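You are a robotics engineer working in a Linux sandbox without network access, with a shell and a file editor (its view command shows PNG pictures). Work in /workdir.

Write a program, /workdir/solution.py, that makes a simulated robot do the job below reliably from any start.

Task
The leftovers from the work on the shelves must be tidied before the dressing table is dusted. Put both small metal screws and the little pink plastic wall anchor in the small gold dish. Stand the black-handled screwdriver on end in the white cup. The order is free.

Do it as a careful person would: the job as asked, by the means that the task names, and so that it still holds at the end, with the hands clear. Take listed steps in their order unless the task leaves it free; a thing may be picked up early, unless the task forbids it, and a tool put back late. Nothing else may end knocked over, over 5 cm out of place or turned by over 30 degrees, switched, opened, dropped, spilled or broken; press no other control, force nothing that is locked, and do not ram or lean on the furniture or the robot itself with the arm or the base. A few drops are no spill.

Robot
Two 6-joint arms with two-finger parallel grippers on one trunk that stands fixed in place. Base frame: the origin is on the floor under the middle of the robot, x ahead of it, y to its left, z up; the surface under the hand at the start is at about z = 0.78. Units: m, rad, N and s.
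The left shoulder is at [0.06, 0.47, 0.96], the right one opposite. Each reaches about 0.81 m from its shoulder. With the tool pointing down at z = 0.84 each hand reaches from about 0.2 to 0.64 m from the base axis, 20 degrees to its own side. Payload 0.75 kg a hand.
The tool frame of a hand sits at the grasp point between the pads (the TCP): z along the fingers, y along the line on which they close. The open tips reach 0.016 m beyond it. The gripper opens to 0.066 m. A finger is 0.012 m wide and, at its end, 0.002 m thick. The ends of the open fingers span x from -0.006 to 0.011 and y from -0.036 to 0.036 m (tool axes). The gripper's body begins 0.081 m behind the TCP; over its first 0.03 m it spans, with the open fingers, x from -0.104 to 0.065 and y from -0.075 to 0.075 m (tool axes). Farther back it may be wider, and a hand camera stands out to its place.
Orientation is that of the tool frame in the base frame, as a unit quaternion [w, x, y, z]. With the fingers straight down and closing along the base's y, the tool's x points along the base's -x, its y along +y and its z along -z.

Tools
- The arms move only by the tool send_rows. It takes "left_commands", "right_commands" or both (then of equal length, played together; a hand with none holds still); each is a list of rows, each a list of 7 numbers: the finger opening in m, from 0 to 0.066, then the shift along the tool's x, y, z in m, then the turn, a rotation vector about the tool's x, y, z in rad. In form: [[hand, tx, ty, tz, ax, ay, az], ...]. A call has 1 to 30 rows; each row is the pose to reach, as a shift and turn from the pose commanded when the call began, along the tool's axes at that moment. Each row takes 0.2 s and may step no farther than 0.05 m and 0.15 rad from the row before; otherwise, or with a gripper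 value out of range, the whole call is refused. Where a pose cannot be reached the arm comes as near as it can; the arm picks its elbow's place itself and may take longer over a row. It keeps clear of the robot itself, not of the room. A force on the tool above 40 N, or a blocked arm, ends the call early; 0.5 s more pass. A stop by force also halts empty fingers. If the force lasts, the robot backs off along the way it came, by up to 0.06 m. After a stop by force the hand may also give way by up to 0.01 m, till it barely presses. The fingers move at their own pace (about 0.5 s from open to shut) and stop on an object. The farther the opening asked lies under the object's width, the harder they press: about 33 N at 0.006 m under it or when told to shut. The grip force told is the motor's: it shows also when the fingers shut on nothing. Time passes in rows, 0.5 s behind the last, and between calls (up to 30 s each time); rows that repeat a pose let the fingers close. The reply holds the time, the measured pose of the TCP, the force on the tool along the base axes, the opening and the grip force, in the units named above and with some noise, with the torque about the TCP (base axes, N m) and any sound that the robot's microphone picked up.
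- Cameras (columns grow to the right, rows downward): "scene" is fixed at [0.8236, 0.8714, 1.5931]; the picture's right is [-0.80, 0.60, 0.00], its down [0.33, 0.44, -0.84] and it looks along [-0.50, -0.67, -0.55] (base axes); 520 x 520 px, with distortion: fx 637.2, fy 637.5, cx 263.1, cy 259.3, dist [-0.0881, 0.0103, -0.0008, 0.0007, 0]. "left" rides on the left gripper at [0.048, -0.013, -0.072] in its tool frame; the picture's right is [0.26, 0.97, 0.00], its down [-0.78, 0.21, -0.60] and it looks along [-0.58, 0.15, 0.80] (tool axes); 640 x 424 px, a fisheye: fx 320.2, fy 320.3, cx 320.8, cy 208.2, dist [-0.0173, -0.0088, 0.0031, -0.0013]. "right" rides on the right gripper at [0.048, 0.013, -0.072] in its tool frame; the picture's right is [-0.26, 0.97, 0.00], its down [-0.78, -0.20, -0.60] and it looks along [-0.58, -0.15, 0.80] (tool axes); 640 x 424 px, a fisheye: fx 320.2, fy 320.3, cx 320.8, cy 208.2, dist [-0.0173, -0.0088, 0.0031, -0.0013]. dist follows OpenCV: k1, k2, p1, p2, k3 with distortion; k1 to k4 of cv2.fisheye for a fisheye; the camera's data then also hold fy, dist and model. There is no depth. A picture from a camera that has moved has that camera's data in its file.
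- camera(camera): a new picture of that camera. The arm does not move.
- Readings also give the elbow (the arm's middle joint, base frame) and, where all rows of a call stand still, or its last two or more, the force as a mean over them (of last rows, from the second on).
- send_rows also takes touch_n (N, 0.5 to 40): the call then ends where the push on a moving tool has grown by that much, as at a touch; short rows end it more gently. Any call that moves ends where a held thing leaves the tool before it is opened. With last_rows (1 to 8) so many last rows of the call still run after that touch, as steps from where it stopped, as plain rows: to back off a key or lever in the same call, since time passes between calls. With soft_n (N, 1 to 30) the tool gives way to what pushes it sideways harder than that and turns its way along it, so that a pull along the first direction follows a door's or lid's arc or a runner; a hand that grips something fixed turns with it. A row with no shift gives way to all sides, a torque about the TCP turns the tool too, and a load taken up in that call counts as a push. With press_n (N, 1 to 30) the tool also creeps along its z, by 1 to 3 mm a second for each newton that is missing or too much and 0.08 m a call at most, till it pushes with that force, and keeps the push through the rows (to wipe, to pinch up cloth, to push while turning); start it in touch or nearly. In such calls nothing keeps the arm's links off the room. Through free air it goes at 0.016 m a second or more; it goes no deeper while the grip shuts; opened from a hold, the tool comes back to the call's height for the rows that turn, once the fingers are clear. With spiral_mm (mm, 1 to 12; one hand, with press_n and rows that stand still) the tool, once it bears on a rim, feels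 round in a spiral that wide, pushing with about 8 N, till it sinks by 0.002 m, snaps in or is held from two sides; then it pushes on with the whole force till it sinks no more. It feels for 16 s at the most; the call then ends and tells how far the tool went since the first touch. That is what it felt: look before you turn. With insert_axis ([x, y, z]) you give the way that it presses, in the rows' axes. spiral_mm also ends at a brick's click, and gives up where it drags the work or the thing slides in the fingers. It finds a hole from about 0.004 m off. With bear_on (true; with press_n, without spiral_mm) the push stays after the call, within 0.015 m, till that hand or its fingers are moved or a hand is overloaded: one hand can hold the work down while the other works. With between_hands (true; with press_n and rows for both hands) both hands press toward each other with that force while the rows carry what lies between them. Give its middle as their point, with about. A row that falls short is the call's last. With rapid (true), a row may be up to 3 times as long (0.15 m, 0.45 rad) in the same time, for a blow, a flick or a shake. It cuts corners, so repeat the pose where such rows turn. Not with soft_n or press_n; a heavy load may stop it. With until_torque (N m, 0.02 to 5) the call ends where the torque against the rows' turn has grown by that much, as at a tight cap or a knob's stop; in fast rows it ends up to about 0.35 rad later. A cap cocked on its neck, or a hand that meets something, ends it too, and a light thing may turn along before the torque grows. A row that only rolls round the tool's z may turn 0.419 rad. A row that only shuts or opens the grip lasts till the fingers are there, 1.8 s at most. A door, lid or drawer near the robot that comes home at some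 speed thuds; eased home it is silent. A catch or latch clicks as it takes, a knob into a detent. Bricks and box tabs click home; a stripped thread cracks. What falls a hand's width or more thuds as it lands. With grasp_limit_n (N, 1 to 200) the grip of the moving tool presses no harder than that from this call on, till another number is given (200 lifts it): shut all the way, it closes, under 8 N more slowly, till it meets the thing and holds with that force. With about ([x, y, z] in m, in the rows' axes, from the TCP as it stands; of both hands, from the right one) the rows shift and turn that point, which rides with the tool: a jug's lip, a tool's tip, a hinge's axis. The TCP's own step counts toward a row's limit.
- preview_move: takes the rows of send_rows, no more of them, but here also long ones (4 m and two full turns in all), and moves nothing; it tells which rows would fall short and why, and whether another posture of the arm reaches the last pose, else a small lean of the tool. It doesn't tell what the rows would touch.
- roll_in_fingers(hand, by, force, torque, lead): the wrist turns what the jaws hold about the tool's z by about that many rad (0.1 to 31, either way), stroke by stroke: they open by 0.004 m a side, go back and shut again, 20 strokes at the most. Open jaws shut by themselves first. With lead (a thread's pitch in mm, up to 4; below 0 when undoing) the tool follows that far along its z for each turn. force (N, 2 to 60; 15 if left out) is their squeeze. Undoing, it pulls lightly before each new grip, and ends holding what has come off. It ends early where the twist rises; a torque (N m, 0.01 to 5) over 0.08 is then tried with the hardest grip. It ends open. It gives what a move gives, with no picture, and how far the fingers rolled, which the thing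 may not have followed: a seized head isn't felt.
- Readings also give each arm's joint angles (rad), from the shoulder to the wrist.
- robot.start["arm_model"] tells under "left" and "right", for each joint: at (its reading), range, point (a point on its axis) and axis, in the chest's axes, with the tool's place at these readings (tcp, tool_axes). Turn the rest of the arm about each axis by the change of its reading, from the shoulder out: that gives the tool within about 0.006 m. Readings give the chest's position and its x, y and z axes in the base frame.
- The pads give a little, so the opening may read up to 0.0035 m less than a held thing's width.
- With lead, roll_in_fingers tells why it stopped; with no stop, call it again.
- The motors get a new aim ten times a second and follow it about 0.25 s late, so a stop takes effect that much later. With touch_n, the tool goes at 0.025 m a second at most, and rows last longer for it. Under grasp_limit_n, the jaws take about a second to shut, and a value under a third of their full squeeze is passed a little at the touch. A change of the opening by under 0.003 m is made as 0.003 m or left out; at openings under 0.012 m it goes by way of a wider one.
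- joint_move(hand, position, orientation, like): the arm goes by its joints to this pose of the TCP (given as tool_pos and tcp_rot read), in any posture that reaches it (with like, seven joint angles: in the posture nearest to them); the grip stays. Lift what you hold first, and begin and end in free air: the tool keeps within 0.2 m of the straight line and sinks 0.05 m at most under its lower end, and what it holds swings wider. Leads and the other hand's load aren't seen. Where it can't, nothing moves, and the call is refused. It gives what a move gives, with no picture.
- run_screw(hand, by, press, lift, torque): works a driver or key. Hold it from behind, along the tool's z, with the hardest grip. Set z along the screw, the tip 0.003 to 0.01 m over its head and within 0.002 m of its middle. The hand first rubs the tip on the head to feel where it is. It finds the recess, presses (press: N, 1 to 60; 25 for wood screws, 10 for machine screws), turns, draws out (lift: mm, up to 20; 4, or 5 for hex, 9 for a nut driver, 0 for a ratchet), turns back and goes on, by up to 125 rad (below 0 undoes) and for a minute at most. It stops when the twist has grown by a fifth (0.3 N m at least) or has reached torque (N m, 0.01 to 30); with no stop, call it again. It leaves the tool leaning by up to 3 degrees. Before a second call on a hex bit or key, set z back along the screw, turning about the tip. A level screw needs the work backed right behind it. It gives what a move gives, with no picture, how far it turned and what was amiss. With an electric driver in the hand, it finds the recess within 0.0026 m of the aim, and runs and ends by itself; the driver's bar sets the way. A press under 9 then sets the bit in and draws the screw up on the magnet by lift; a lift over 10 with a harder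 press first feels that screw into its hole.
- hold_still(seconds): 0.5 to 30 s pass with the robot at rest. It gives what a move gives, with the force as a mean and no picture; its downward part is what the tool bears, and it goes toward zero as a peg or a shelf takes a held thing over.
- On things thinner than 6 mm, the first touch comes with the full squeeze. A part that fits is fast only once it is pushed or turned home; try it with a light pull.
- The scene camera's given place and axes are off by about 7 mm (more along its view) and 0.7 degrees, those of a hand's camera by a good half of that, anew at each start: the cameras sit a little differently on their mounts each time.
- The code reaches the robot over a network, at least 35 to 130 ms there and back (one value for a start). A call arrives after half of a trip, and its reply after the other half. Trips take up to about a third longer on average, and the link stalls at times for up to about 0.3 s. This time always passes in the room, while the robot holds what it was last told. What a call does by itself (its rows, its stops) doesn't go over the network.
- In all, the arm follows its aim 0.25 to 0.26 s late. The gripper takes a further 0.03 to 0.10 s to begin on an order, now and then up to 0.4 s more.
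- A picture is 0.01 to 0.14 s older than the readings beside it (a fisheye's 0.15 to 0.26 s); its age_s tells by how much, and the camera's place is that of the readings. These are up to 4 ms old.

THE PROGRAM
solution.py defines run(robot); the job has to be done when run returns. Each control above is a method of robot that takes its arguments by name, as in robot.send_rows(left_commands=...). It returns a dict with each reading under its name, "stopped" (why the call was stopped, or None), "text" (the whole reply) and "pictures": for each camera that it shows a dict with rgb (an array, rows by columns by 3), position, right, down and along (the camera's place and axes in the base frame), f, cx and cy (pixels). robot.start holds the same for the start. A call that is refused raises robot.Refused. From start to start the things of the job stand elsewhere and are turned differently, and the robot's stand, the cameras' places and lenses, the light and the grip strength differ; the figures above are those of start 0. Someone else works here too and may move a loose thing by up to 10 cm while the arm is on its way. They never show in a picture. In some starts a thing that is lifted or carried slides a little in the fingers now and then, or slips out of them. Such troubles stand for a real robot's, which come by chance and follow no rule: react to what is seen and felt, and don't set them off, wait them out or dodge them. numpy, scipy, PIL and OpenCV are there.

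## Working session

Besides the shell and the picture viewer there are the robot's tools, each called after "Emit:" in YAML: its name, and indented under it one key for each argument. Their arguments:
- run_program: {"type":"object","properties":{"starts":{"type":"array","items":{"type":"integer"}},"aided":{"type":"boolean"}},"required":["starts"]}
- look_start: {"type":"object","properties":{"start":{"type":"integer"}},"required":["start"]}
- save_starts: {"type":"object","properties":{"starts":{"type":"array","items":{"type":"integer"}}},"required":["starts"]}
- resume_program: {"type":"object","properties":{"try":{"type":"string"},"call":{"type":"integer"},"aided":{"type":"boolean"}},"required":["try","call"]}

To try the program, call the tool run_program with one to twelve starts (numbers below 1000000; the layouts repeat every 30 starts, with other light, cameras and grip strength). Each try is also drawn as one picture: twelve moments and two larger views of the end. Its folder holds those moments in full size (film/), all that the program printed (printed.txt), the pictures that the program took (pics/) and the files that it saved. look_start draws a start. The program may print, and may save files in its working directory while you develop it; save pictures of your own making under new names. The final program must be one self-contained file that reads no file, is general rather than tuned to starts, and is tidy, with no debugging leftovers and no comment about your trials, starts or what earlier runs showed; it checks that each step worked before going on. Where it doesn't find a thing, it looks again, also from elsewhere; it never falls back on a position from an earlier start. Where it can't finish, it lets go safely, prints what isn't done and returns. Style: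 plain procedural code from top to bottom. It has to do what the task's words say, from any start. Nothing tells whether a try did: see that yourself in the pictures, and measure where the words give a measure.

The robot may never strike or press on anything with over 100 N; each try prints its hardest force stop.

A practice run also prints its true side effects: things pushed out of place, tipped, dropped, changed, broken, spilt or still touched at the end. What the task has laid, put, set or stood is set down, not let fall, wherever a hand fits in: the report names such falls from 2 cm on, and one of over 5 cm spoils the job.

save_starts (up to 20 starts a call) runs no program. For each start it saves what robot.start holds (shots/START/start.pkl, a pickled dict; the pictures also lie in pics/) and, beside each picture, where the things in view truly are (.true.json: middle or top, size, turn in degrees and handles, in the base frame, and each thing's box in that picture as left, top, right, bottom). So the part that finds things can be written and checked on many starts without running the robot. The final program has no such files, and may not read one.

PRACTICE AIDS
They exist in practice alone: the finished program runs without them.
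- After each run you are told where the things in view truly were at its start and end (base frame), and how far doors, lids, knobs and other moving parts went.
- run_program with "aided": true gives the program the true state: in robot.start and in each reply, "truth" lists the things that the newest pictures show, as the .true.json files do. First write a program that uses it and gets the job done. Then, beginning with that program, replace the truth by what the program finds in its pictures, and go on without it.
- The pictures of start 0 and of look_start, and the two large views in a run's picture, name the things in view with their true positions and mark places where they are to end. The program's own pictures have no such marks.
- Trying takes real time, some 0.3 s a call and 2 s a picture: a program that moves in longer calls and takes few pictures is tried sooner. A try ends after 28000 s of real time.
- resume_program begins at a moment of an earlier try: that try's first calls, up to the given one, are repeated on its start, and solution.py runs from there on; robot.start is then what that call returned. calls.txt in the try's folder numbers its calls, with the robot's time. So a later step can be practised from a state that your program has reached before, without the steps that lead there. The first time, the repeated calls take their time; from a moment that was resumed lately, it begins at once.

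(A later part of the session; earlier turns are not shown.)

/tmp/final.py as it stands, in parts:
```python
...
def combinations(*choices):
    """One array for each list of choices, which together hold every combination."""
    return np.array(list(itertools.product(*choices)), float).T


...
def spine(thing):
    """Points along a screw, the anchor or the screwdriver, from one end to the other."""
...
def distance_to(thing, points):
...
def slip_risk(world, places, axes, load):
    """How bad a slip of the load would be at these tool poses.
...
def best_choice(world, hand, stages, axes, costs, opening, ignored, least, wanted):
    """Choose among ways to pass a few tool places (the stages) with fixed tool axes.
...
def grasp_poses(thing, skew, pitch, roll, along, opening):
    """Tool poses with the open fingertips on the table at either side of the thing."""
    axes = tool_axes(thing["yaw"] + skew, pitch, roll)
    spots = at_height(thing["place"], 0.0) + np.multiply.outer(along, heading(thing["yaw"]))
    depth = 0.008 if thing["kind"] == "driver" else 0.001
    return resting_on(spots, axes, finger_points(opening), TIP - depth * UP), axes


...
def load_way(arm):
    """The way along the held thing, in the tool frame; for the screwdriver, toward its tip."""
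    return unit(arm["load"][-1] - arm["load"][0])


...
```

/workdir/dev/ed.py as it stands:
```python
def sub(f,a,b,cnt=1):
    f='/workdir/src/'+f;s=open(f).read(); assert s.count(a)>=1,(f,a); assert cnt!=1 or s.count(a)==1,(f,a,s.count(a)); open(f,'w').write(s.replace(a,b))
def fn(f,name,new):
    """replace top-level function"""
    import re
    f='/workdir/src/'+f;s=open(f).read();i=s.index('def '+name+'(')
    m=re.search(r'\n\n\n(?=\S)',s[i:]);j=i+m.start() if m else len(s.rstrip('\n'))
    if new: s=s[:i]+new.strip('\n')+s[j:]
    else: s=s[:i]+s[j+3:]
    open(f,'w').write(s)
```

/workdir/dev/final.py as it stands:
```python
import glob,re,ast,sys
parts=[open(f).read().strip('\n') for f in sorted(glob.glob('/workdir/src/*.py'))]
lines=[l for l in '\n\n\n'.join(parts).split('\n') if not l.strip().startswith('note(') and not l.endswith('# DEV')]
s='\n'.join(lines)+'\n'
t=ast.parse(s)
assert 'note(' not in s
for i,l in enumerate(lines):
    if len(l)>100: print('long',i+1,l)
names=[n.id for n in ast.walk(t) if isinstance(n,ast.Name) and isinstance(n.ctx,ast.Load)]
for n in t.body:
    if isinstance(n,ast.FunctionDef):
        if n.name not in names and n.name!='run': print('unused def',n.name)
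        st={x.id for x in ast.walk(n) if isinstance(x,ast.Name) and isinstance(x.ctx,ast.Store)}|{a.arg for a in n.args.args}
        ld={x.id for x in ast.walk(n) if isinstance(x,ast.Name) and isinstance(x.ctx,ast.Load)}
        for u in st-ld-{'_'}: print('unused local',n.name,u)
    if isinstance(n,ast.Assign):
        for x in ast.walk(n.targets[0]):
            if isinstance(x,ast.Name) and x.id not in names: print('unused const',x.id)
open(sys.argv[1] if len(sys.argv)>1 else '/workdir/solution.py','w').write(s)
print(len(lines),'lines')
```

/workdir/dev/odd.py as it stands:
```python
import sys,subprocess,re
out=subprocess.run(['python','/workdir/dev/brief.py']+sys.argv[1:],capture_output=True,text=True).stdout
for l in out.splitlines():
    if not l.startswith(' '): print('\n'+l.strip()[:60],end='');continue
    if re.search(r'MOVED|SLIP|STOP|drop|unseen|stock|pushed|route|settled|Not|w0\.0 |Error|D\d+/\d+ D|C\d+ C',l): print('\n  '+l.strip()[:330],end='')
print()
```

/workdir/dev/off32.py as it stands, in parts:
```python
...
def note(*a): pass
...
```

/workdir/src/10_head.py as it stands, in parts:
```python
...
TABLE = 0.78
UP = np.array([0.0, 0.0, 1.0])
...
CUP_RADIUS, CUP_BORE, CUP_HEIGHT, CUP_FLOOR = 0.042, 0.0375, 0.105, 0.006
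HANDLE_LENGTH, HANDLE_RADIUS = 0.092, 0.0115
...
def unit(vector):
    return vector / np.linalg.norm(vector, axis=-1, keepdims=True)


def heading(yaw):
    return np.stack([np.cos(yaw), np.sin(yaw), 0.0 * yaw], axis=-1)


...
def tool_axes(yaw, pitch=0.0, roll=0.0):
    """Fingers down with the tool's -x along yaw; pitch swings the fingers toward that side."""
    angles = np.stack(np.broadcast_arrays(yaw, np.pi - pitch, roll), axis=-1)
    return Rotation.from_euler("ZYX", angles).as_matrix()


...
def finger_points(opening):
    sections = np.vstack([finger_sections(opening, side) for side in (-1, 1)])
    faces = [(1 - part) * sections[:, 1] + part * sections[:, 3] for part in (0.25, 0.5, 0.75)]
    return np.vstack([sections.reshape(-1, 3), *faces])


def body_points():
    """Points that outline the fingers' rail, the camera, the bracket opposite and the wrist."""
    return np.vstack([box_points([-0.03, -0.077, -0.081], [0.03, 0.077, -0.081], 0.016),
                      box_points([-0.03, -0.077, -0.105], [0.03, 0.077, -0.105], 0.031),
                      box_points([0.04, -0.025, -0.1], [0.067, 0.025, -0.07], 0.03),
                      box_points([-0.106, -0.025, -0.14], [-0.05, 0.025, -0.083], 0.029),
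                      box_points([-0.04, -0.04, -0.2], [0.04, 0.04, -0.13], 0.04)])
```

Emit:
run_program:
  starts: [130,131,132,133,134,135,136,137,138,139,140,141]
  aided: false

```text
start 130: the program ran to its end; ended at 367 s after 291 calls; force stops 0; side effects: none; picture: runs/024_start130/film.png
truly, at the start (base frame, m): wood screw middle [0.367, 0.028, 0.784], turned 10.0 degrees; gilt dish middle [0.282, 0.256, 0.792], turned -94.0 degrees; wood screw middle [0.485, 0.131, 0.784], turned 61.0 degrees; wall anchor middle [0.263, 0.037, 0.783], turned -125.0 degrees; screwdriver middle [0.4, -0.095, 0.79], turned 17.0 degrees; brush cup middle [0.351, -0.29, 0.833], turned -165.0 degrees; polish cap middle [0.53, -0.08, 0.821], turned 90.0 degrees; nail polish middle [0.53, -0.08, 0.805], turned 90.0 degrees; lipstick cap middle [0.54, 0.08, 0.83], turned 90.0 degrees; lipstick cap middle [0.59, 0.0, 0.83], turned 90.0 degrees; lipstick middle [0.54, 0.08, 0.814], turned 90.0 degrees; makeup brush middle [0.59, -0.17, 0.796], turned -180.0 degrees; polish cap middle [0.62, -0.1, 0.821], turned 110.0 degrees; lipstick middle [0.59, 0.0, 0.814], turned 90.0 degrees; makeup brush middle [0.59, -0.23, 0.796], turned 176.0 degrees; middle table drawer middle [0.419, -0.101, 0.671], slid to 0.0 (shut 0.0, open 0.33)
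truly, at the end (base frame, m): wood screw middle [0.285, 0.27, 0.788], turned -11.0 degrees; gilt dish middle [0.282, 0.256, 0.792], turned -94.0 degrees; wood screw middle [0.283, 0.246, 0.788], turned 0.0 degrees; wall anchor middle [0.285, 0.257, 0.787], turned 179.0 degrees; screwdriver middle [0.35, -0.28, 0.861], turned -91.0 degrees; brush cup middle [0.351, -0.29, 0.833], turned -165.0 degrees; cotton scrap middle [0.569, 0.52, 0.784], turned 90.0 degrees
truly, parts that move: middle table drawer slides from 0 (shut) to 330 (open) mm: 0 at the start, 0 to 0 on the way, 0 at the end; left table drawer slides from 0 (shut) to 330 (open) mm: 0 at the start, 0 to 0 on the way, 0 at the end; soap pump slides from 0 (shut) to 13 (open) mm: -0 at the start, -0 to -0 on the way, -0 at the end; powder compact lid turns from 0 (shut) to 115 (open) degrees: -0 at the start, -0 to -0 on the way, -0 at the end

start 131: the program ran to its end; ended at 353 s after 260 calls; force stops 0; side effects: none; picture: runs/024_start131/film.png
truly, at the start (base frame, m): wood screw middle [0.441, 0.067, 0.784], turned 72.0 degrees; gilt dish middle [0.405, 0.221, 0.792], turned 13.0 degrees; wood screw middle [0.48, 0.019, 0.784], turned 162.0 degrees; wall anchor middle [0.452, -0.061, 0.783], turned 101.0 degrees; screwdriver middle [0.351, 0.015, 0.79], turned 129.0 degrees; brush cup middle [0.283, -0.195, 0.833], turned -36.0 degrees; polish cap middle [0.53, -0.08, 0.821], turned 90.0 degrees; lipstick cap middle [0.54, 0.08, 0.83], turned 90.0 degrees; nail polish middle [0.53, -0.08, 0.805], turned 90.0 degrees; lipstick middle [0.54, 0.08, 0.814], turned 90.0 degrees; makeup brush middle [0.59, -0.17, 0.796], turned -180.0 degrees; lipstick cap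 middle [0.59, 0.0, 0.83], turned 90.0 degrees; makeup brush middle [0.59, -0.23, 0.796], turned 176.0 degrees; polish cap middle [0.62, -0.1, 0.821], turned 110.0 degrees; middle table drawer middle [0.419, -0.101, 0.671], slid to 0.0 (shut 0.0, open 0.33); lipstick middle [0.59, 0.0, 0.814], turned 90.0 degrees
truly, at the end (base frame, m): wood screw middle [0.407, 0.216, 0.788], turned 53.0 degrees; gilt dish middle [0.405, 0.221, 0.792], turned 13.0 degrees; wood screw middle [0.411, 0.214, 0.787], turned -137.0 degrees; wall anchor middle [0.394, 0.228, 0.787], turned 58.0 degrees; screwdriver middle [0.284, -0.206, 0.862], turned 94.0 degrees; brush cup middle [0.283, -0.195, 0.833], turned -36.0 degrees
truly, parts that move: middle table drawer slides from 0 (shut) to 330 (open) mm: 0 at the start, 0 to 0 on the way, 0 at the end; left table drawer slides from 0 (shut) to 330 (open) mm: 0 at the start, 0 to 0 on the way, 0 at the end; soap pump slides from 0 (shut) to 13 (open) mm: -0 at the start, -0 to -0 on the way, -0 at the end; powder compact lid turns from 0 (shut) to 115 (open) degrees: -0 at the start, -0 to -0 on the way, -0 at the end

start 132: the program ran to its end; ended at 294 s after 219 calls; force stops 0; side effects: none; picture: runs/024_start132/film.png
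truly, at the start (base frame, m): wood screw middle [0.299, 0.092, 0.784], turned 89.0 degrees; gilt dish middle [0.305, 0.224, 0.792], turned 131.0 degrees; wood screw middle [0.495, 0.073, 0.784], turned -157.0 degrees; wall anchor middle [0.348, -0.037, 0.783], turned -65.0 degrees; screwdriver middle [0.429, 0.071, 0.79], turned 80.0 degrees; brush cup middle [0.383, -0.167, 0.833], turned 98.0 degrees; polish cap middle [0.53, 0.02, 0.821], turned 90.0 degrees; lipstick cap middle [0.54, 0.18, 0.83], turned 90.0 degrees; lipstick middle [0.54, 0.18, 0.814], turned 90.0 degrees; nail polish middle [0.53, 0.02, 0.805], turned 90.0 degrees; lipstick cap middle [0.59, 0.1, 0.83], turned 90.0 degrees; makeup brush middle [0.59, -0.07, 0.796], turned -180.0 degrees; makeup brush middle [0.59, -0.13, 0.796], turned 176.0 degrees; lipstick middle [0.59, 0.1, 0.814], turned 90.0 degrees; polish cap middle [0.62, 0.0, 0.821], turned 110.0 degrees; middle table drawer middle [0.419, -0.001, 0.671], slid to 0.0 (shut 0.0, open 0.33)
truly, at the end (base frame, m): wood screw middle [0.291, 0.225, 0.787], turned 90.0 degrees; gilt dish middle [0.305, 0.223, 0.792], turned 131.0 degrees; wood screw middle [0.316, 0.219, 0.788], turned -106.0 degrees; wall anchor middle [0.303, 0.223, 0.787], turned 73.0 degrees; screwdriver middle [0.386, -0.177, 0.861], turned 106.0 degrees; brush cup middle [0.383, -0.167, 0.833], turned 98.0 degrees; bead bracelet middle [0.283, 0.853, 0.99], turned 90.0 degrees
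truly, parts that move: middle table drawer slides from 0 (shut) to 330 (open) mm: 0 at the start, 0 to 0 on the way, 0 at the end; soap pump slides from 0 (shut) to 13 (open) mm: -0 at the start, -0 to -0 on the way, -0 at the end; powder compact lid turns from 0 (shut) to 115 (open) degrees: -0 at the start, -0 to -0 on the way, -0 at the end

start 133: the program ran to its end; ended at 292 s after 219 calls; force stops 0; side effects: none; picture: runs/024_start133/film.png
truly, at the start (base frame, m): wood screw middle [0.289, 0.161, 0.784], turned 37.0 degrees; gilt dish middle [0.323, 0.292, 0.792], turned -75.0 degrees; wood screw middle [0.504, 0.102, 0.784], turned 3.0 degrees; wall anchor middle [0.303, 0.118, 0.783], turned -116.0 degrees; screwdriver middle [0.362, -0.001, 0.79], turned 164.0 degrees; brush cup middle [0.277, -0.2, 0.833], turned -42.0 degrees; polish cap middle [0.53, 0.02, 0.821], turned 90.0 degrees; nail polish middle [0.53, 0.02, 0.805], turned 90.0 degrees; makeup brush middle [0.59, -0.07, 0.796], turned -180.0 degrees; makeup brush middle [0.59, -0.13, 0.796], turned 176.0 degrees; lipstick cap middle [0.54, 0.18, 0.83], turned 90.0 degrees; polish cap middle [0.62, 0.0, 0.821], turned 110.0 degrees; lipstick cap middle [0.59, 0.1, 0.83], turned 90.0 degrees; lipstick middle [0.54, 0.18, 0.814], turned 90.0 degrees; middle table drawer middle [0.419, -0.001, 0.671], slid to 0.0 (shut 0.0, open 0.33); lipstick middle [0.59, 0.1, 0.814], turned 90.0 degrees
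truly, at the end (base frame, m): wood screw middle [0.313, 0.298, 0.788], turned 56.0 degrees; gilt dish middle [0.323, 0.292, 0.792], turned -75.0 degrees; wood screw middle [0.334, 0.29, 0.788], turned 76.0 degrees; wall anchor middle [0.322, 0.293, 0.787], turned -125.0 degrees; screwdriver middle [0.279, -0.189, 0.862], turned -90.0 degrees; brush cup middle [0.277, -0.2, 0.833], turned -42.0 degrees
truly, parts that move: middle table drawer slides from 0 (shut) to 330 (open) mm: 0 at the start, 0 to 0 on the way, 0 at the end; soap pump slides from 0 (shut) to 13 (open) mm: -0 at the start, -0 to -0 on the way, -0 at the end

start 134: the program ran to its end; ended at 301 s after 220 calls; force stops 0; side effects: none; picture: runs/024_start134/film.png
truly, at the start (base frame, m): wood screw middle [0.356, 0.009, 0.784], turned 40.0 degrees; gilt dish middle [0.448, 0.222, 0.792], turned 125.0 degrees; wood screw middle [0.497, 0.01, 0.784], turned 170.0 degrees; wall anchor middle [0.442, 0.024, 0.783], turned 148.0 degrees; screwdriver middle [0.405, -0.049, 0.79], turned -170.0 degrees; brush cup middle [0.376, -0.239, 0.833], turned 116.0 degrees; polish cap middle [0.53, -0.03, 0.821], turned 90.0 degrees; lipstick cap middle [0.54, 0.13, 0.83], turned 90.0 degrees; makeup brush middle [0.59, -0.18, 0.796], turned 176.0 degrees; nail polish middle [0.53, -0.03, 0.805], turned 90.0 degrees; makeup brush middle [0.59, -0.12, 0.796], turned -180.0 degrees; lipstick middle [0.54, 0.13, 0.814], turned 90.0 degrees; polish cap middle [0.62, -0.05, 0.821], turned 110.0 degrees; lipstick cap middle [0.59, 0.05, 0.83], turned 90.0 degrees; lipstick middle [0.59, 0.05, 0.814], turned 90.0 degrees; nail polish middle [0.62, -0.05, 0.805], turned 110.0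 degrees
truly, at the end (base frame, m): wood screw middle [0.44, 0.231, 0.788], turned 48.0 degrees; gilt dish middle [0.448, 0.222, 0.792], turned 125.0 degrees; wood screw middle [0.453, 0.212, 0.788], turned -152.0 degrees; wall anchor middle [0.45, 0.221, 0.787], turned -151.0 degrees; screwdriver middle [0.379, -0.249, 0.861], turned 112.0 degrees; brush cup middle [0.376, -0.239, 0.833], turned 116.0 degrees
truly, parts that move: middle table drawer slides from 0 (shut) to 330 (open) mm: 0 at the start, 0 to 0 on the way, 0 at the end; glass cleaner trigger turns from 0 (shut) to 20 (open) degrees: -0 at the start, -0 to -0 on the way, -0 at the end; soap pump slides from 0 (shut) to 13 (open) mm: -0 at the start, -0 to -0 on the way, -0 at the end; powder compact lid turns from 0 (shut) to 115 (open) degrees: -0 at the start, -0 to -0 on the way, -0 at the end

start 135: the program ran to its end; ended at 365 s after 259 calls; force stops 1, the hardest at 40 N; side effects: none; picture: runs/024_start135/film.png
truly, at the start (base frame, m): wood screw middle [0.322, -0.055, 0.784], turned -81.0 degrees; gilt dish middle [0.392, 0.294, 0.792], turned -119.0 degrees; wood screw middle [0.467, 0.148, 0.784], turned -133.0 degrees; wall anchor middle [0.366, -0.106, 0.783], turned -35.0 degrees; screwdriver middle [0.331, 0.099, 0.79], turned 119.0 degrees; brush cup middle [0.311, -0.231, 0.833], turned -91.0 degrees; polish cap middle [0.53, -0.03, 0.821], turned 90.0 degrees; lipstick cap middle [0.54, 0.13, 0.83], turned 90.0 degrees; nail polish middle [0.53, -0.03, 0.805], turned 90.0 degrees; lipstick middle [0.54, 0.13, 0.814], turned 90.0 degrees; makeup brush middle [0.59, -0.12, 0.796], turned -180.0 degrees; makeup brush middle [0.59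, -0.18, 0.796], turned 176.0 degrees; lipstick cap middle [0.59, 0.05, 0.83], turned 90.0 degrees; polish cap middle [0.62, -0.05, 0.821], turned 110.0 degrees; middle table drawer middle [0.419, -0.051, 0.671], slid to 0.0 (shut 0.0, open 0.33); lipstick middle [0.59, 0.05, 0.814], turned 90.0 degrees
truly, at the end (base frame, m): wood screw middle [0.402, 0.294, 0.788], turned -97.0 degrees; gilt dish middle [0.394, 0.296, 0.792], turned -120.0 degrees; wood screw middle [0.388, 0.296, 0.787], turned -99.0 degrees; wall anchor middle [0.393, 0.292, 0.787], turned 78.0 degrees; screwdriver middle [0.312, -0.241, 0.861], turned 91.0 degrees; brush cup middle [0.311, -0.231, 0.833], turned -91.0 degrees
truly, parts that move: middle table drawer slides from 0 (shut) to 330 (open) mm: 0 at the start, 0 to 0 on the way, 0 at the end; glass cleaner trigger turns from 0 (shut) to 20 (open) degrees: -0 at the start, -0 to -0 on the way, -0 at the end; soap pump slides from 0 (shut) to 13 (open) mm: -0 at the start, -0 to -0 on the way, -0 at the end; powder compact lid turns from 0 (shut) to 115 (open) degrees: -0 at the start, -0 to -0 on the way, -0 at the end

start 136: the program ran to its end; ended at 320 s after 241 calls; force stops 0; side effects: none; picture: runs/024_start136/film.png
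truly, at the start (base frame, m): wood screw middle [0.333, 0.085, 0.784], turned 98.0 degrees; gilt dish middle [0.415, 0.258, 0.792], turned -52.0 degrees; wood screw middle [0.383, 0.075, 0.784], turned -105.0 degrees; wall anchor middle [0.412, -0.09, 0.783], turned -65.0 degrees; screwdriver middle [0.454, -0.006, 0.79], turned -85.0 degrees; brush cup middle [0.475, -0.235, 0.833], turned 143.0 degrees; lipstick cap middle [0.59, 0.13, 0.83], turned 90.0 degrees; polish cap middle [0.58, -0.03, 0.821], turned 90.0 degrees; lipstick middle [0.59, 0.13, 0.814], turned 90.0 degrees; nail polish middle [0.58, -0.03, 0.805], turned 90.0 degrees
truly, at the end (base frame, m): wood screw middle [0.405, 0.247, 0.788], turned 139.0 degrees; gilt dish middle [0.416, 0.256, 0.792], turned -51.0 degrees; wood screw middle [0.426, 0.263, 0.788], turned -58.0 degrees; wall anchor middle [0.417, 0.255, 0.787], turned 121.0 degrees; screwdriver middle [0.481, -0.214, 0.861], turned -72.0 degrees; brush cup middle [0.483, -0.225, 0.833], turned 147.0 degrees; bead bracelet middle [0.333, 0.803, 0.99], turned 90.0 degrees; bead bracelet middle [0.333, 0.817, 0.99], turned 90.0 degrees
truly, parts that move: middle table drawer slides from 0 (shut) to 330 (open) mm: 0 at the start, 0 to 0 on the way, 0 at the end; left table drawer slides from 0 (shut) to 330 (open) mm: 0 at the start, 0 to 0 on the way, 0 at the end; soap pump slides from 0 (shut) to 13 (open) mm: -0 at the start, -0 to -0 on the way, -0 at the end

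start 137: the program ran to its end; ended at 302 s after 226 calls; force stops 0; side effects: none; picture: runs/024_start137/film.png
truly, at the start (base frame, m): wood screw middle [0.259, 0.097, 0.784], turned 135.0 degrees; gilt dish middle [0.341, 0.226, 0.792], turned 123.0 degrees; wood screw middle [0.487, 0.078, 0.784], turned -141.0 degrees; wall anchor middle [0.287, -0.031, 0.783], turned -4.0 degrees; screwdriver middle [0.403, 0.016, 0.79], turned 80.0 degrees; brush cup middle [0.408, -0.16, 0.833], turned -53.0 degrees; polish cap middle [0.53, 0.02, 0.821], turned 90.0 degrees; lipstick cap middle [0.54, 0.18, 0.83], turned 90.0 degrees; lipstick middle [0.54, 0.18, 0.814], turned 90.0 degrees; nail polish middle [0.53, 0.02, 0.805], turned 90.0 degrees; lipstick cap middle [0.59, 0.1, 0.83], turned 90.0 degrees; makeup brush middle [0.59, -0.13, 0.796], turned 176.0 degrees; lipstick middle [0.59, 0.1, 0.814], turned 90.0 degrees; makeup brush middle [0.59, -0.07, 0.796], turned -180.0 degrees; polish cap middle [0.62, 0.0, 0.821], turned 110.0 degrees; middle table drawer middle [0.419, -0.001, 0.671], slid to 0.0 (shut 0.0, open 0.33)
truly, at the end (base frame, m): wood screw middle [0.329, 0.225, 0.788], turned 104.0 degrees; gilt dish middle [0.341, 0.226, 0.792], turned 123.0 degrees; wood screw middle [0.353, 0.225, 0.788], turned -91.0 degrees; wall anchor middle [0.342, 0.226, 0.787], turned 91.0 degrees; screwdriver middle [0.408, -0.149, 0.862], turned -81.0 degrees; brush cup middle [0.408, -0.16, 0.833], turned -53.0 degrees
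truly, parts that move: middle table drawer slides from 0 (shut) to 330 (open) mm: 0 at the start, 0 to 0 on the way, 0 at the end; soap pump slides from 0 (shut) to 13 (open) mm: -0 at the start, -0 to -0 on the way, -0 at the end

start 138: the program ran to its end; ended at 309 s after 237 calls; force stops 0; side effects: none; picture: runs/024_start138/film.png
truly, at the start (base frame, m): wood screw middle [0.384, 0.071, 0.784], turned 121.0 degrees; gilt dish middle [0.338, 0.272, 0.792], turned 54.0 degrees; wood screw middle [0.515, 0.037, 0.784], turned 103.0 degrees; wall anchor middle [0.395, 0.033, 0.783], turned -164.0 degrees; screwdriver middle [0.471, -0.166, 0.79], turned -85.0 degrees; brush cup middle [0.345, -0.208, 0.833], turned 12.0 degrees; polish cap middle [0.53, -0.03, 0.821], turned 90.0 degrees; nail polish middle [0.53, -0.03, 0.805], turned 90.0 degrees; lipstick cap middle [0.54, 0.13, 0.83], turned 90.0 degrees; makeup brush middle [0.59, -0.12, 0.796], turned -180.0 degrees; makeup brush middle [0.59, -0.18, 0.796], turned 176.0 degrees; lipstick middle [0.54, 0.13, 0.814], turned 90.0 degrees; polish cap middle [0.62, -0.05, 0.821], turned 110.0 degrees; middle table drawer middle [0.419, -0.051, 0.671], slid to 0.0 (shut 0.0, open 0.33); lipstick cap middle [0.59, 0.05, 0.83], turned 90.0 degrees
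truly, at the end (base frame, m): wood screw middle [0.335, 0.281, 0.788], turned -157.0 degrees; gilt dish middle [0.339, 0.271, 0.792], turned 55.0 degrees; wood screw middle [0.348, 0.263, 0.788], turned 42.0 degrees; wall anchor middle [0.34, 0.272, 0.787], turned -152.0 degrees; screwdriver middle [0.344, -0.198, 0.861], turned -93.0 degrees; brush cup middle [0.345, -0.208, 0.833], turned 12.0 degrees
truly, parts that move: middle table drawer slides from 0 (shut) to 330 (open) mm: 0 at the start, 0 to 0 on the way, 0 at the end; glass cleaner trigger turns from 0 (shut) to 20 (open) degrees: -0 at the start, -0 to -0 on the way, -0 at the end; soap pump slides from 0 (shut) to 13 (open) mm: -0 at the start, -0 to -0 on the way, -0 at the end

start 139: the program ran to its end; ended at 287 s after 222 calls; force stops 0; side effects: none; picture: runs/024_start139/film.png
truly, at the start (base frame, m): wood screw middle [0.314, 0.035, 0.784], turned 95.0 degrees; gilt dish middle [0.341, 0.248, 0.792], turned 137.0 degrees; wood screw middle [0.474, 0.087, 0.784], turned 23.0 degrees; wall anchor middle [0.46, 0.128, 0.783], turned -17.0 degrees; screwdriver middle [0.433, -0.11, 0.79], turned -14.0 degrees; brush cup middle [0.398, -0.298, 0.833], turned 138.0 degrees; lipstick cap middle [0.59, 0.13, 0.83], turned 90.0 degrees; lipstick middle [0.59, 0.13, 0.814], turned 90.0 degrees; polish cap middle [0.58, -0.03, 0.821], turned 90.0 degrees; nail polish middle [0.58, -0.03, 0.805], turned 90.0 degrees; lipstick cap middle [0.64, 0.05, 0.83], turned 90.0 degrees; lipstick middle [0.64, 0.05, 0.814], turned 90.0 degrees; makeup brush middle [0.64, -0.12, 0.796], turned -180.0 degrees; makeup brush middle [0.64, -0.18, 0.796], turned 176.0 degrees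; middle table drawer middle [0.469, -0.051, 0.671], slid to 0.0 (shut 0.0, open 0.33); lipstick cap middle [0.7, 0.16, 0.83], turned 90.0 degrees
truly, at the end (base frame, m): wood screw middle [0.336, 0.252, 0.787], turned 58.0 degrees; gilt dish middle [0.342, 0.247, 0.792], turned 137.0 degrees; wood screw middle [0.35, 0.241, 0.788], turned 45.0 degrees; wall anchor middle [0.343, 0.246, 0.787], turned 48.0 degrees; screwdriver middle [0.396, -0.287, 0.861], turned -87.0 degrees; brush cup middle [0.398, -0.298, 0.833], turned 138.0 degrees; bead bracelet middle [0.333, 0.803, 0.99], turned 90.0 degrees; bead bracelet middle [0.333, 0.817, 0.99], turned 90.0 degrees
truly, parts that move: middle table drawer slides from 0 (shut) to 330 (open) mm: 0 at the start, 0 to 0 on the way, 0 at the end

start 140: the program ran to its end; ended at 297 s after 217 calls; force stops 0; side effects: none; picture: runs/024_start140/film.png
truly, at the start (base frame, m): wood screw middle [0.391, 0.167, 0.784], turned -67.0 degrees; gilt dish middle [0.46, 0.297, 0.792], turned -41.0 degrees; wood screw middle [0.488, 0.194, 0.784], turned -23.0 degrees; wall anchor middle [0.289, 0.141, 0.783], turned 2.0 degrees; screwdriver middle [0.283, -0.047, 0.79], turned -168.0 degrees; brush cup middle [0.261, -0.26, 0.833], turned 151.0 degrees; polish cap middle [0.53, -0.03, 0.821], turned 90.0 degrees; nail polish middle [0.53, -0.03, 0.805], turned 90.0 degrees; makeup brush middle [0.59, -0.12, 0.796], turned -180.0 degrees; lipstick cap middle [0.54, 0.13, 0.83], turned 90.0 degrees; makeup brush middle [0.59, -0.18, 0.796], turned 176.0 degrees; lipstick cap middle [0.59, 0.05, 0.83], turned 90.0 degrees; polish cap middle [0.62, -0.05, 0.821], turned 110.0 degrees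; lipstick middle [0.54, 0.13, 0.814], turned 90.0 degrees; middle table drawer middle [0.419, -0.051, 0.671], slid to 0.0 (shut 0.0, open 0.33); lipstick middle [0.59, 0.05, 0.814], turned 90.0 degrees
truly, at the end (base frame, m): wood screw middle [0.463, 0.308, 0.788], turned -13.0 degrees; gilt dish middle [0.46, 0.297, 0.792], turned -41.0 degrees; wood screw middle [0.46, 0.287, 0.788], turned 1.0 degrees; wall anchor middle [0.462, 0.297, 0.787], turned 7.0 degrees; screwdriver middle [0.264, -0.27, 0.862], turned 101.0 degrees; brush cup middle [0.261, -0.26, 0.833], turned 151.0 degrees
truly, parts that move: middle table drawer slides from 0 (shut) to 330 (open) mm: 0 at the start, 0 to 0 on the way, 0 at the end; left table drawer slides from 0 (shut) to 330 (open) mm: 0 at the start, 0 to 0 on the way, 0 at the end; glass cleaner trigger turns from 0 (shut) to 20 (open) degrees: -0 at the start, -0 to -0 on the way, -0 at the end; soap pump slides from 0 (shut) to 13 (open) mm: -0 at the start, -0 to -0 on the way, -0 at the end; powder compact lid turns from 0 (shut) to 115 (open) degrees: -0 at the start, -0 to -0 on the way, -0 at the end

start 141: the program ran to its end; ended at 373 s after 280 calls; force stops 0; side effects: none; picture: runs/024_start141/film.png
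truly, at the start (base frame, m): wood screw middle [0.284, 0.12, 0.784], turned -154.0 degrees; gilt dish middle [0.29, 0.291, 0.792], turned 91.0 degrees; wood screw middle [0.491, 0.244, 0.784], turned 45.0 degrees; wall anchor middle [0.438, 0.055, 0.783], turned -11.0 degrees; screwdriver middle [0.472, -0.209, 0.79], turned -88.0 degrees; brush cup middle [0.359, -0.073, 0.833], turned 131.0 degrees; lipstick cap middle [0.54, 0.18, 0.83], turned 90.0 degrees; polish cap middle [0.53, 0.02, 0.821], turned 90.0 degrees; lipstick middle [0.54, 0.18, 0.814], turned 90.0 degrees; nail polish middle [0.53, 0.02, 0.805], turned 90.0 degrees; makeup brush middle [0.59, -0.07, 0.796], turned -180.0 degrees; lipstick cap middle [0.59, 0.1, 0.83], turned 90.0 degrees; makeup brush middle [0.59, -0.13, 0.796], turned 176.0 degrees; polish cap middle [0.62, 0.0, 0.821], turned 110.0 degrees; lipstick cap middle [0.65, 0.21, 0.83], turned 90.0 degrees; lipstick middle [0.59, 0.1, 0.814], turned 90.0 degrees
truly, at the end (base frame, m): wood screw middle [0.271, 0.292, 0.788], turned -135.0 degrees; gilt dish middle [0.263, 0.301, 0.792], turned 84.0 degrees; wood screw middle [0.262, 0.301, 0.785], turned -150.0 degrees; wall anchor middle [0.26, 0.314, 0.787], turned -164.0 degrees; screwdriver middle [0.356, -0.063, 0.861], turned -82.0 degrees; brush cup middle [0.359, -0.073, 0.833], turned 131.0 degrees; bead bracelet middle [0.283, 0.853, 0.99], turned 90.0 degrees
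truly, parts that move: middle table drawer slides from 0 (shut) to 330 (open) mm: 0 at the start, 0 to 0 on the way, 0 at the end; soap pump slides from 0 (shut) to 13 (open) mm: -0 at the start, -0 to -0 on the way, -0 at the end; powder compact lid turns from 0 (shut) to 115 (open) degrees: -0 at the start, -0 to -0 on the way, -0 at the end
```

```bash
cd /workdir; python dev/odd.py 024; cat runs/024_start*/printed.txt; ls runs | tail -3; wc -l solution.py
```

```text
024_start130 50 stock d5 c5 d5 s9 s8 a8
  93 SCREW LEFT g0,0,0,0.0 w0.0
  113 SCREW LEFT g0,0,0,0.0 119 unseen screw 124 MOVED screw T [-22.6, -85.2] g0,8,5,0.0 w0.0025 r0.44/0.47/1 D282/0
  207 DRIVER RIGHT g0,15,0,-0.012 w0.0227 h1.00/0.17 230 SLIP dropF 236 MOVED driver T [-14.2, 37.3]
024_start131 50 stock d8 c3 d7 s9 s8 a10
  86 SCREW LEFT g0,0,0,0.0 w0.0025 106 SLIP dropF 112 MOVED screw T [6.3, -18.0]
  153 SCREW LEFT g0,0,0,0.0 w0.0025 182 SLIP dropF 188 unseen screw 191 unseen screw 194 unseen screw D352/138
  197 DRIVER RIGHT g0,30,0,-0.012 205 unseen driver 209 MOVED driver T [-55.9, 34.4] g0,30,0,-0.012 w0.0228 h1.00/0.25 h1.00/0.15 r0.36/0.36/1 239 inside 0.34969702 994 in-1.7 C609
024_start132 50 stock d6 c4 d6 s10 s8 a7
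024_start133 50 stock d7 c3 d8 s11 s7 a7
024_start134 50 stock d8 c5 d8 s9 s6 a7
024_start135 50 stock d7 c3 d5 s8 s5 a5
  50 SCREW LEFT g0,8,0,0.0 dz4.0 w0.0
  75 SCREW LEFT g0,8,0,0.0 81 MOVED screw T [-75.4, -10.7] g150,-24,-5,0.0 dz4.8 w0.0024 r0.42/0.46/4 D73/0
  160 ANCHOR LEFT g0,24,0,0.0 173 STOP hand): the force on the tool p dz2.5 w0.0058 r0.36/0.36/2 D333/168
024_start136 50 stock d7 c8 d9 s8 s7 a5
  181 DRIVER RIGHT g0,-20,-5,-0.004 dz2.1 w0.0227 h1.00/0.22 h1.00/0.15 r0.00/0.11/0 216 inside 0.38263533 861 in-1.0 240 MOVED cup T [7.6, 10.5] C624
024_start137 50 stock d8 c5 d5 s10 s6 a10
024_start138 50 stock d6 c3 d8 s11 s7 a8
024_start139 50 stock d8 c4 d5 s9 s6 a8
024_start140 50 stock d9 c3 d6 s8 s5 a6
024_start141 50 stock d4 c5 d6 s9 s6 a8
  50 SCREW LEFT g0,-8,0,0.0 w0.0024 77 SLIP dropF 83 unseen screw 86 unseen screw 90 MOVED screw T [-4.6, 24.4] 108 MOVED dish T [6.7, 1.1] 108 pushed [-27.612 10.3288 0. ]
024_start139
024_start140
024_start141
1769 solution.py
```

```bash
cd /workdir && sed -n '/^181 ====/,$p' runs/024_start136/notes.txt | cut -c1-220 | grep -v -E 'choice' | head -60; ls runs/024_start136/pics | tail -8; cat dev/moves.py | head -30
```

```text
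181 ==== driver right
181 route left 0.14 0.0998 [0.1198 0.1616]
181 settled left 0 0.0
182 settled left 1 4.1503
182 route right 0.14 0.0814 [0.1609 0.1014]
182 settled right 0 0.0
183 settled right 1 8.9478
185 follow cup True [ 0.4786 -0.234   0.885 ] [-1.3  0.5  0. ] 0.0
185 grasp right driver [  0. -20.  -5.] -0.004
185 route right 0.14 0.0238 [0.093  0.0438]
185 settled right 0 0.0
187 settled right 2 2.5366
188 settled right 1 0.9214
190 follow driver True [0.4545 0.04   0.7915] [-0.6  0.2  0.6] 360.7
191 settled right 1 1.2828
192 settled right 1 1.4073
201 touch [-3.2, -2.0, 0.1, 1.0, -1.2, 0.2, 0.3, -0.7, 0.6] [0.0, -3.4, -3.9, 1.2, -0.1, -2.5, 6.1, 6.0, 7.2, 8.5]
202 at grasp [ 1.2 -0.1  2.1]
203 closed 0.0227 33.0
205 handle 1.0 0.21907502
206 cup plan [280.  20.] [0.1484 0.7706 1.6305 1.5216 1.615  0.7278]
206 stop [ 0.45 -0.02  0.92] 0.0 0.089 0.089
206 route right 0.14 0.003 [0.0158 0.0531]
207 settled right 1 1.9354
208 settled right 1 2.3928
208 route right 0.2 -0.0008 [0.0552 0.035 ]
209 settled right 1 2.6412
210 settled right 1 3.2118
212 handle 1.0 0.15376264
212 rim cup 0.0 0.1111 0.0
214 settled right 2 1.4819
216 inside 0.38263533 861
217 settled right 1 1.5566
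232 touch [-2.7, -2.0, -1.5, -3.1, -1.1, -0.7, -1.5, -2.4, -1.6, -0.9, 0.0, 0.1, 0.4, -0.3, 0.0] [0.0, 4.2, 5.1, 2.9, 2.2, 3.8, 4.7, 4.9, 3.7, 3.4, 5.4, 6.0, 5.2, 6.8, 9.9, 9.0]
233 in cup [ 0.1 -0.2 -1. ]
235 settled right 1 4.8557
236 route right 0.2 0.0 [-0.0199  0.0334]
237 settled right 1 1.4341
238 settled right 1 2.754
240 follow cup True [ 0.4864 -0.2233  0.885 ] [ 7.6 10.5 -0.3] 0.0
240 cup area 624
240 route right 0.14 0.0114 [0.0314 0.1616]
240 settled right 0 0.0
241 settled right 1 6.7792
241 cpu 19.9694
236_right.json
236_right.png
244_right.json
244_right.png
248_right.json
248_right.png
274_right.json
274_right.png
import sys,pickle,numpy as np
for run in sys.argv[1:]:
    L=[e for e in pickle.load(open(f'/workdir/runs/{run}/log.pkl','rb')) if e[0]!='note']
    last={}
    for i,(n,kw,r) in enumerate(L):
        T=r.get('truth')
        if not T: continue
        if isinstance(T,dict): T=T.get('things',T)
        for t in T:
            nm=t['name']
            if not any(k in nm for k in('screw','anchor','dish','cup')): continue
            c=np.array(t.get('centre',t.get('top')))
            seen=last.setdefault(nm,[])
            if not any(np.linalg.norm(c-s)<0.008 for s in seen):
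                seen.append(c)
                if i>50 and c[2]<0.80: print(run,i,n,nm,c)
```

```bash
cd /workdir && cat dev/lib.py | head -40; tail -22 runs/024_start136/calls.txt | cut -c1-160; python - <<'EOF'
from PIL import Image
ims=[Image.open(f'/workdir/runs/024_start136/pics/{n}_right.png') for n in (244,248,274)]
import glob
fs=sorted(glob.glob('/workdir/runs/024_start136/film/*'));print(fs)
W=Image.new('RGB',(1280,848))
for i,m in enumerate(ims): W.paste(m,((i%2)*640,(i//2)*424))
W.save('/workdir/view/m136.png')
EOF
```

```text
import sys,pickle,time,glob,json,os,numpy as np
exec(''.join(open(f).read() for f in sorted(glob.glob('/workdir/src/*.py'))))
np.set_printoptions(precision=1,suppress=True,linewidth=190)
def note(*a): print('   #',*[np.round(x,4).tolist() if isinstance(x,(np.ndarray,float)) else x for x in a])
NAMES={'screw':'wood screw','anchor':'wall anchor','driver':'screwdriver','dish':'gilt dish','cup':'brush cup'}
def load(run):
    """log with pictures put back"""
    L=[e for e in pickle.load(open(f'/workdir/runs/{run}/log.pkl','rb')) if e[0]!='note']
    files=[f for f in sorted(glob.glob(f'/workdir/runs/{run}/pics/*.png'),key=lambda f:int(os.path.basename(f).split('_')[0])) if not os.path.basename(f).startswith('000')]
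    k=0
    for n,kw,r in L[1:]:
        if n=='camera':
            p=r['pictures'][kw['camera']];assert kw['camera'] in files[k]
            p['rgb']=cv2.imread(files[k])[...,::-1].copy();p['file']=files[k];k+=1
    return L
def views_of(L):
    V=[]
    for i,(n,kw,r) in enumerate(L):
        if 'left_tool_pos' in r: last=r
        if n=='camera':
            h=kw['camera'];p=r['pictures'][h]
            V.append(dict(hand=h,picture=p,call=i,joints=np.array(last[h+'_joint angles'])[JOINTS],opening=last[h+'_width'],load=NO_LOAD,read_place=np.array(p['position']),read_axes=Rotation.from_matrix(np.array([p['right'],p['down'],p['along']]).T).as_matrix()))
    return V
def truth_of(run):
    k=int(run.split('start')[1])%30;T={}
    for c in ['scene','left','right']:
        for t in json.load(open(f'/workdir/shots/{k}/pics/000_{c}.true.json'))['things']:
            T.setdefault((t['name'],tuple(t['centre'])),t)
    return list(T.values())
def calibrated(run,fresh=False):
    L=load(run);V=views_of(L);f=f'/workdir/runs/{run}/arms.pkl'
    w={'arms':{h:new_arm(L[0][2],h) for h in HANDS},'readings':[r for n,k,r in L if 'left_tool_pos' in r][-1]}
    if os.path.exists(f) and not fresh:
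        w['arms']=pickle.load(open(f,'rb'))
    else:
        w['miss']=calibrate(w,V[:16]);level(w,V[:16]);pickle.dump(w['arms'],open(f,'wb'))
    for v in V: develop(w,v)
    return w,V,L
220 293.1 s send_rows
221 294.1 s send_rows
222 295.1 s send_rows
223 296.2 s send_rows
224 297.2 s send_rows
225 298.2 s send_rows
226 299.2 s send_rows
227 300.2 s send_rows
228 301.2 s send_rows
229 302.2 s send_rows
230 303.2 s send_rows
231 304.2 s send_rows
232 305.2 s send_rows
233 306.2 s send_rows
234 307.6 s send_rows
235 309.6 s send_rows
236 311.2 s send_rows
237 312.5 s send_rows
238 315.9 s send_rows
239 317.0 s hold_still
240 317.0 s camera
241 320.1 s send_rows
['/workdir/runs/024_start136/film/00_0s.png', '/workdir/runs/024_start136/film/01_19s.png', '/workdir/runs/024_start136/film/02_38s.png', '/workdir/runs/024_start136/film/03_65s.png', '/workdir/runs/024_start136/film/04_97s.png', '/workdir/runs/024_start136/film/05_114s.png', '/workdir/runs/024_start136/film/06_136s.png', '/workdir/runs/024_start136/film/07_160s.png', '/workdir/runs/024_start136/film/08_189s.png', '/workdir/runs/024_start136/film/09_235s.png', '/workdir/runs/024_start136/film/10_278s.png', '/workdir/runs/024_start136/film/11_320s.png']
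```

View /workdir/view/m136.png

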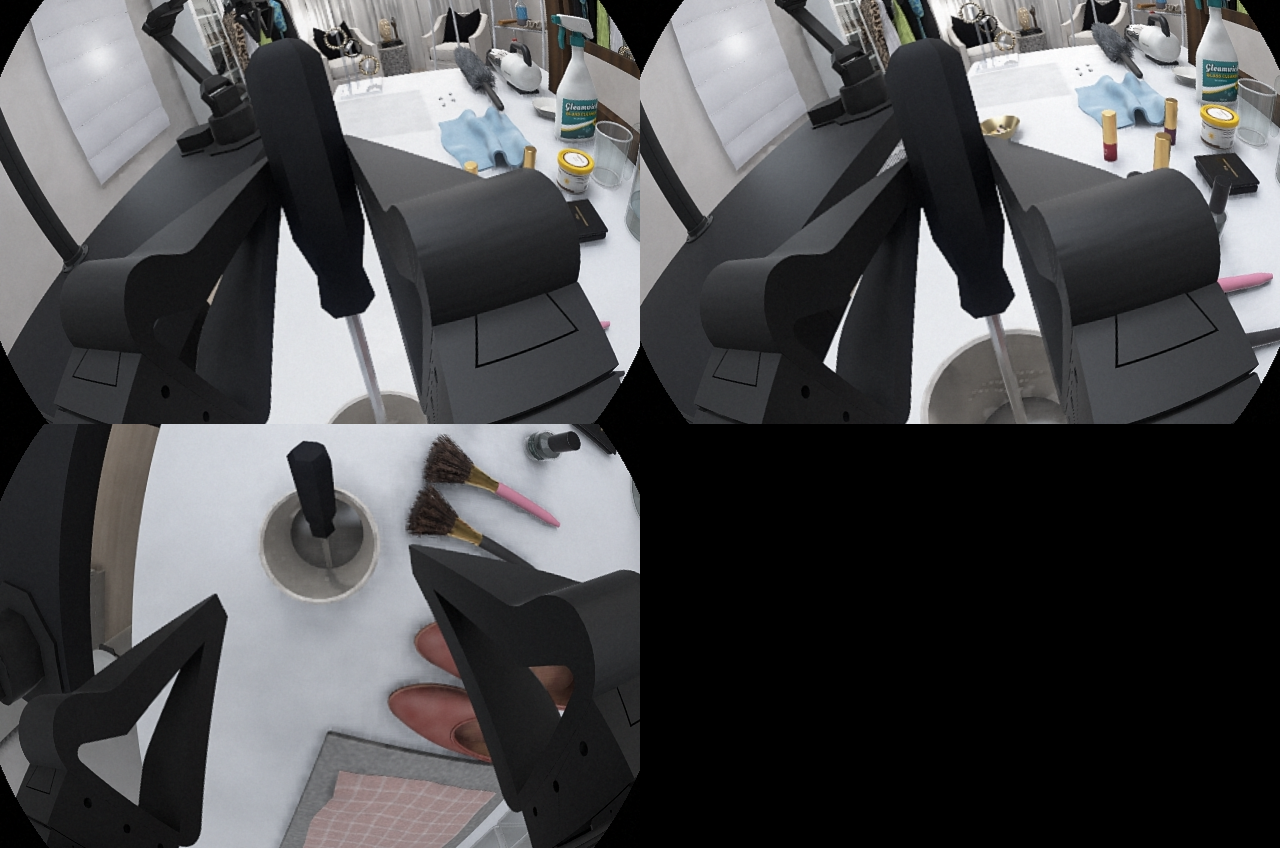

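```bash
cd /workdir && cat > /tmp/rim.py <<'EOF'
exec(open('/workdir/dev/lib.py').read())
cup={'kind':'cup','place':np.array([0.4,-0.2,TABLE+CUP_HEIGHT]),'yaw':0,'doubt':0,'contents':[]}
for flip in (0,180):
  for gp in (-45,-30,-20,-10,0,15,30):
    for along in (-0.012,0.006):
        d={'kind':'driver','place':np.array([0.4,0,TABLE+HANDLE_RADIUS]),'yaw':0.}
        place,axes=grasp_poses(d,np.radians(flip),np.radians(-gp if flip else gp),0.,along,0.042)
        load=(spine(d)-place)@axes*[1,0,1]
        way,tip=unit(load[-1]-load[0]),load[-1]
        out=[]
        for lean,reach in ((20,.022),(20,.012),(25,.022),(10,.022),(10,0.005)):
            lean=np.radians(lean);side=np.sign(way[0]);yaw=np.array(0.)
            ax=tool_axes(yaw,side*(np.pi/2-lean-np.arcsin(way[2])));away=side*heading(yaw);depth=CUP_HEIGHT-CUP_FLOOR
            below=away*(reach-depth*np.tan(lean))-depth*UP-ax@tip
            p=cup['place']+below
            out.append('%3.0f/%3.0f'%(1000*distance_to(cup,p+body_points()@ax.T).min(),1000*distance_to(cup,p+finger_points(0.035)@ax.T).min()))
        print(flip,gp,along,*out,sep='  ')
EOF
python /tmp/rim.py; grep -h "grasp right driver\|grasp left driver" runs/0{18,23,24}*/notes.txt | awk '{$1="";print}' | sort | uniq -c | sort -rn | head -40
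```

```text
0  -45  -0.012  -41/-16  -33/-13  -32/-16  -39/-16  -39/-12
0  -45  0.006  -37/-19  -27/-18  -25/-20  -42/-19  -41/-17
0  -30  -0.012   -8/ -3    2/ -2    1/ -3  -25/ -6   -8/ -2
0  -30  0.006   -2/-14    8/-10    8/-15  -22/-15   -5/-10
0  -20  -0.012   10/  9   20/  9   12/  9   -3/  3   14/  6
0  -20  0.006   16/ -8   26/ -7   18/ -7    0/-10   17/ -4
0  -10  -0.012   19/ 19   29/ 19   21/ 18   17/ 15   33/ 16
0  -10  0.006   20/  2   30/  2   22/  2   18/ -2   35/  1
0  0  -0.012   29/ 28   37/ 28   31/ 23   25/ 25   41/ 26
0  0  0.006   27/ 11   35/ 11   30/  6   23/  8   39/  9
0  15  -0.012   47/ 27   56/ 27   49/ 22   43/ 34   58/ 34
0  15  0.006   42/ 10   50/ 10   44/  5   37/ 17   52/ 17
0  30  -0.012   67/ 26   74/ 26   70/ 21   62/ 33   76/ 33
0  30  0.006   60/  9   65/  9   62/  5   54/ 16   66/ 16
180  -45  -0.012  -36/-16  -26/-13  -30/-16  -37/-16  -30/-12
180  -45  0.006  -30/-19  -20/-18  -22/-20  -40/-19  -27/-17
180  -30  -0.012  -14/ -3   -4/ -2   -8/ -3  -22/ -6   -5/ -2
180  -30  0.006   -7/-14    3/-10   -1/-15  -19/-15   -2/-10
180  -20  -0.012   -1/  9    9/  9    0/  9   -8/  3    9/  6
180  -20  0.006    5/ -8   15/ -7    8/ -7   -5/-10   12/ -4
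180  -10  -0.012    8/ 19   18/ 19   11/ 18    4/ 15   21/ 16
180  -10  0.006   10/  2   20/  2   11/  2    7/ -2   24/  1
180  0  -0.012   15/ 28   25/ 28   17/ 23   13/ 25   30/ 26
180  0  0.006   15/ 11   24/ 11   18/  6   12/  8   28/  9
180  15  -0.012   35/ 27   42/ 27   37/ 22   29/ 34   44/ 34
180  15  0.006   29/ 10   39/ 10   32/  5   27/ 17   40/ 17
180  30  -0.012   58/ 26   62/ 26   60/ 21   51/ 33   62/ 33
180  30  0.006   46/  9   52/  9   48/  5   40/ 16   54/ 16
     23  grasp right driver [ 0. 30. 0.] -0.012
     10  grasp right driver [ 0. 20. 0.] -0.012
      8  grasp left driver [ 0. -5. 5.] -0.004
      6  grasp right driver [ 0. 15. 0.] -0.012
      6  grasp right driver [ 0. -20. -5.] -0.004
      6  grasp left driver [ 0. -10. 5.] -0.012
      5  grasp left driver [ 0. -25. -5.] -0.004
      4  grasp right driver [0. 0. 9.] -0.004
      4  grasp right driver [0. 0. 0.] -0.004
      4  grasp right driver [ 0. 25. 0.] -0.012
      4  grasp right driver [ 0. 20. -9.] -0.02
      4  grasp right driver [ 0. -10. -9.] -0.004
      3  grasp right driver [ 0. 5. -9.] -0.012
      2  grasp right driver [0. 5. 5.] -0.012
      2  grasp right driver [ 0. 10. 5.] -0.012
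      2  grasp right driver [ 0. -5. 5.] -0.012
      2  grasp right driver [ 0. -5. 0.] -0.004
      1  grasp right driver [ 0. 25. 9.] -0.02
      1  grasp right driver [ 0. 10. -9.] -0.004
      1  grasp right driver [ 0. 0. -9.] -0.02
      1  grasp right driver [ 0. -5. -9.] -0.004
      1  grasp right driver [ 0. -10. 9.] -0.004
```

```bash
cd /workdir && python - <<'EOF'
import sys; sys.path.insert(0,'/workdir/dev')
from ed import *
fn('60_plan.py','plan_cup','''
def plan_cup(world, hand, cup):
    """Where to wait, and the tool's places relative to the cup above it and at its floor.

    The screwdriver goes in leaning away from the hand, nearly as it will stand. It passes the
    rim a little beyond the cup's middle, or less far where the hand would come near the rim.
    """
    arm = world["arms"][hand]
    way, tip = load_way(arm), arm["load"][-1]
    yaw, lean, beyond = combinations(np.radians(range(0, 360, 10)), np.radians((20, 15, 10, 5)),
                                     (0.022, 0.012))
    side = np.sign(way[0])
    axes = tool_axes(yaw, side * (np.pi / 2 - lean - np.arcsin(way[2])))
    away = side * heading(yaw)
    depth = CUP_HEIGHT - CUP_FLOOR
    above = 0.035 * UP - axes @ tip
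    below = away * (beyond - depth * np.tan(lean))[:, None] - depth * UP - axes @ tip
    stages = [cup["place"] + offset for offset in (above, (above + below) / 2, below,
                                                   below - 0.05 * axes[:, :, 2])]
    costs = ((np.radians(20) - lean) / 0.1 + (0.022 - beyond) / 0.01
             + 3 * slip_risk(world, stages[0], axes, arm["load"]))
    for outline in (body_points(), finger_points(0.035)):
        room = distance_to(cup, stages[2][:, None] + outline @ axes.transpose(0, 2, 1)).min(axis=1)
        costs += np.where(room < 0.006, np.inf, np.maximum(0.025 - room, 0) / 0.005)
    choice = best_choice(world, hand, stages, axes, costs, 0.05, [cup], 0.004, 0.03)
    if choice:
        note("cup plan", np.degrees([yaw[choice[0]], lean[choice[0]]]), beyond[choice[0]], choice[1][2])
        return choice[1][0], above[choice[0]], below[choice[0]], axes[choice[0]]
''')
EOF
python dev/final.py /tmp/final.py; sh dev/build.sh; grep -l "grasp right driver \[ *0\. *-[12]" runs/0{18,23,24}*/notes.txt
```

```text
1716 lines
runs/018_start106/notes.txt
runs/018_start111/notes.txt
runs/018_start117/notes.txt
runs/023_start118/notes.txt
runs/023_start121/notes.txt
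runs/024_start136/notes.txt
runs/024_start141/notes.txt
```

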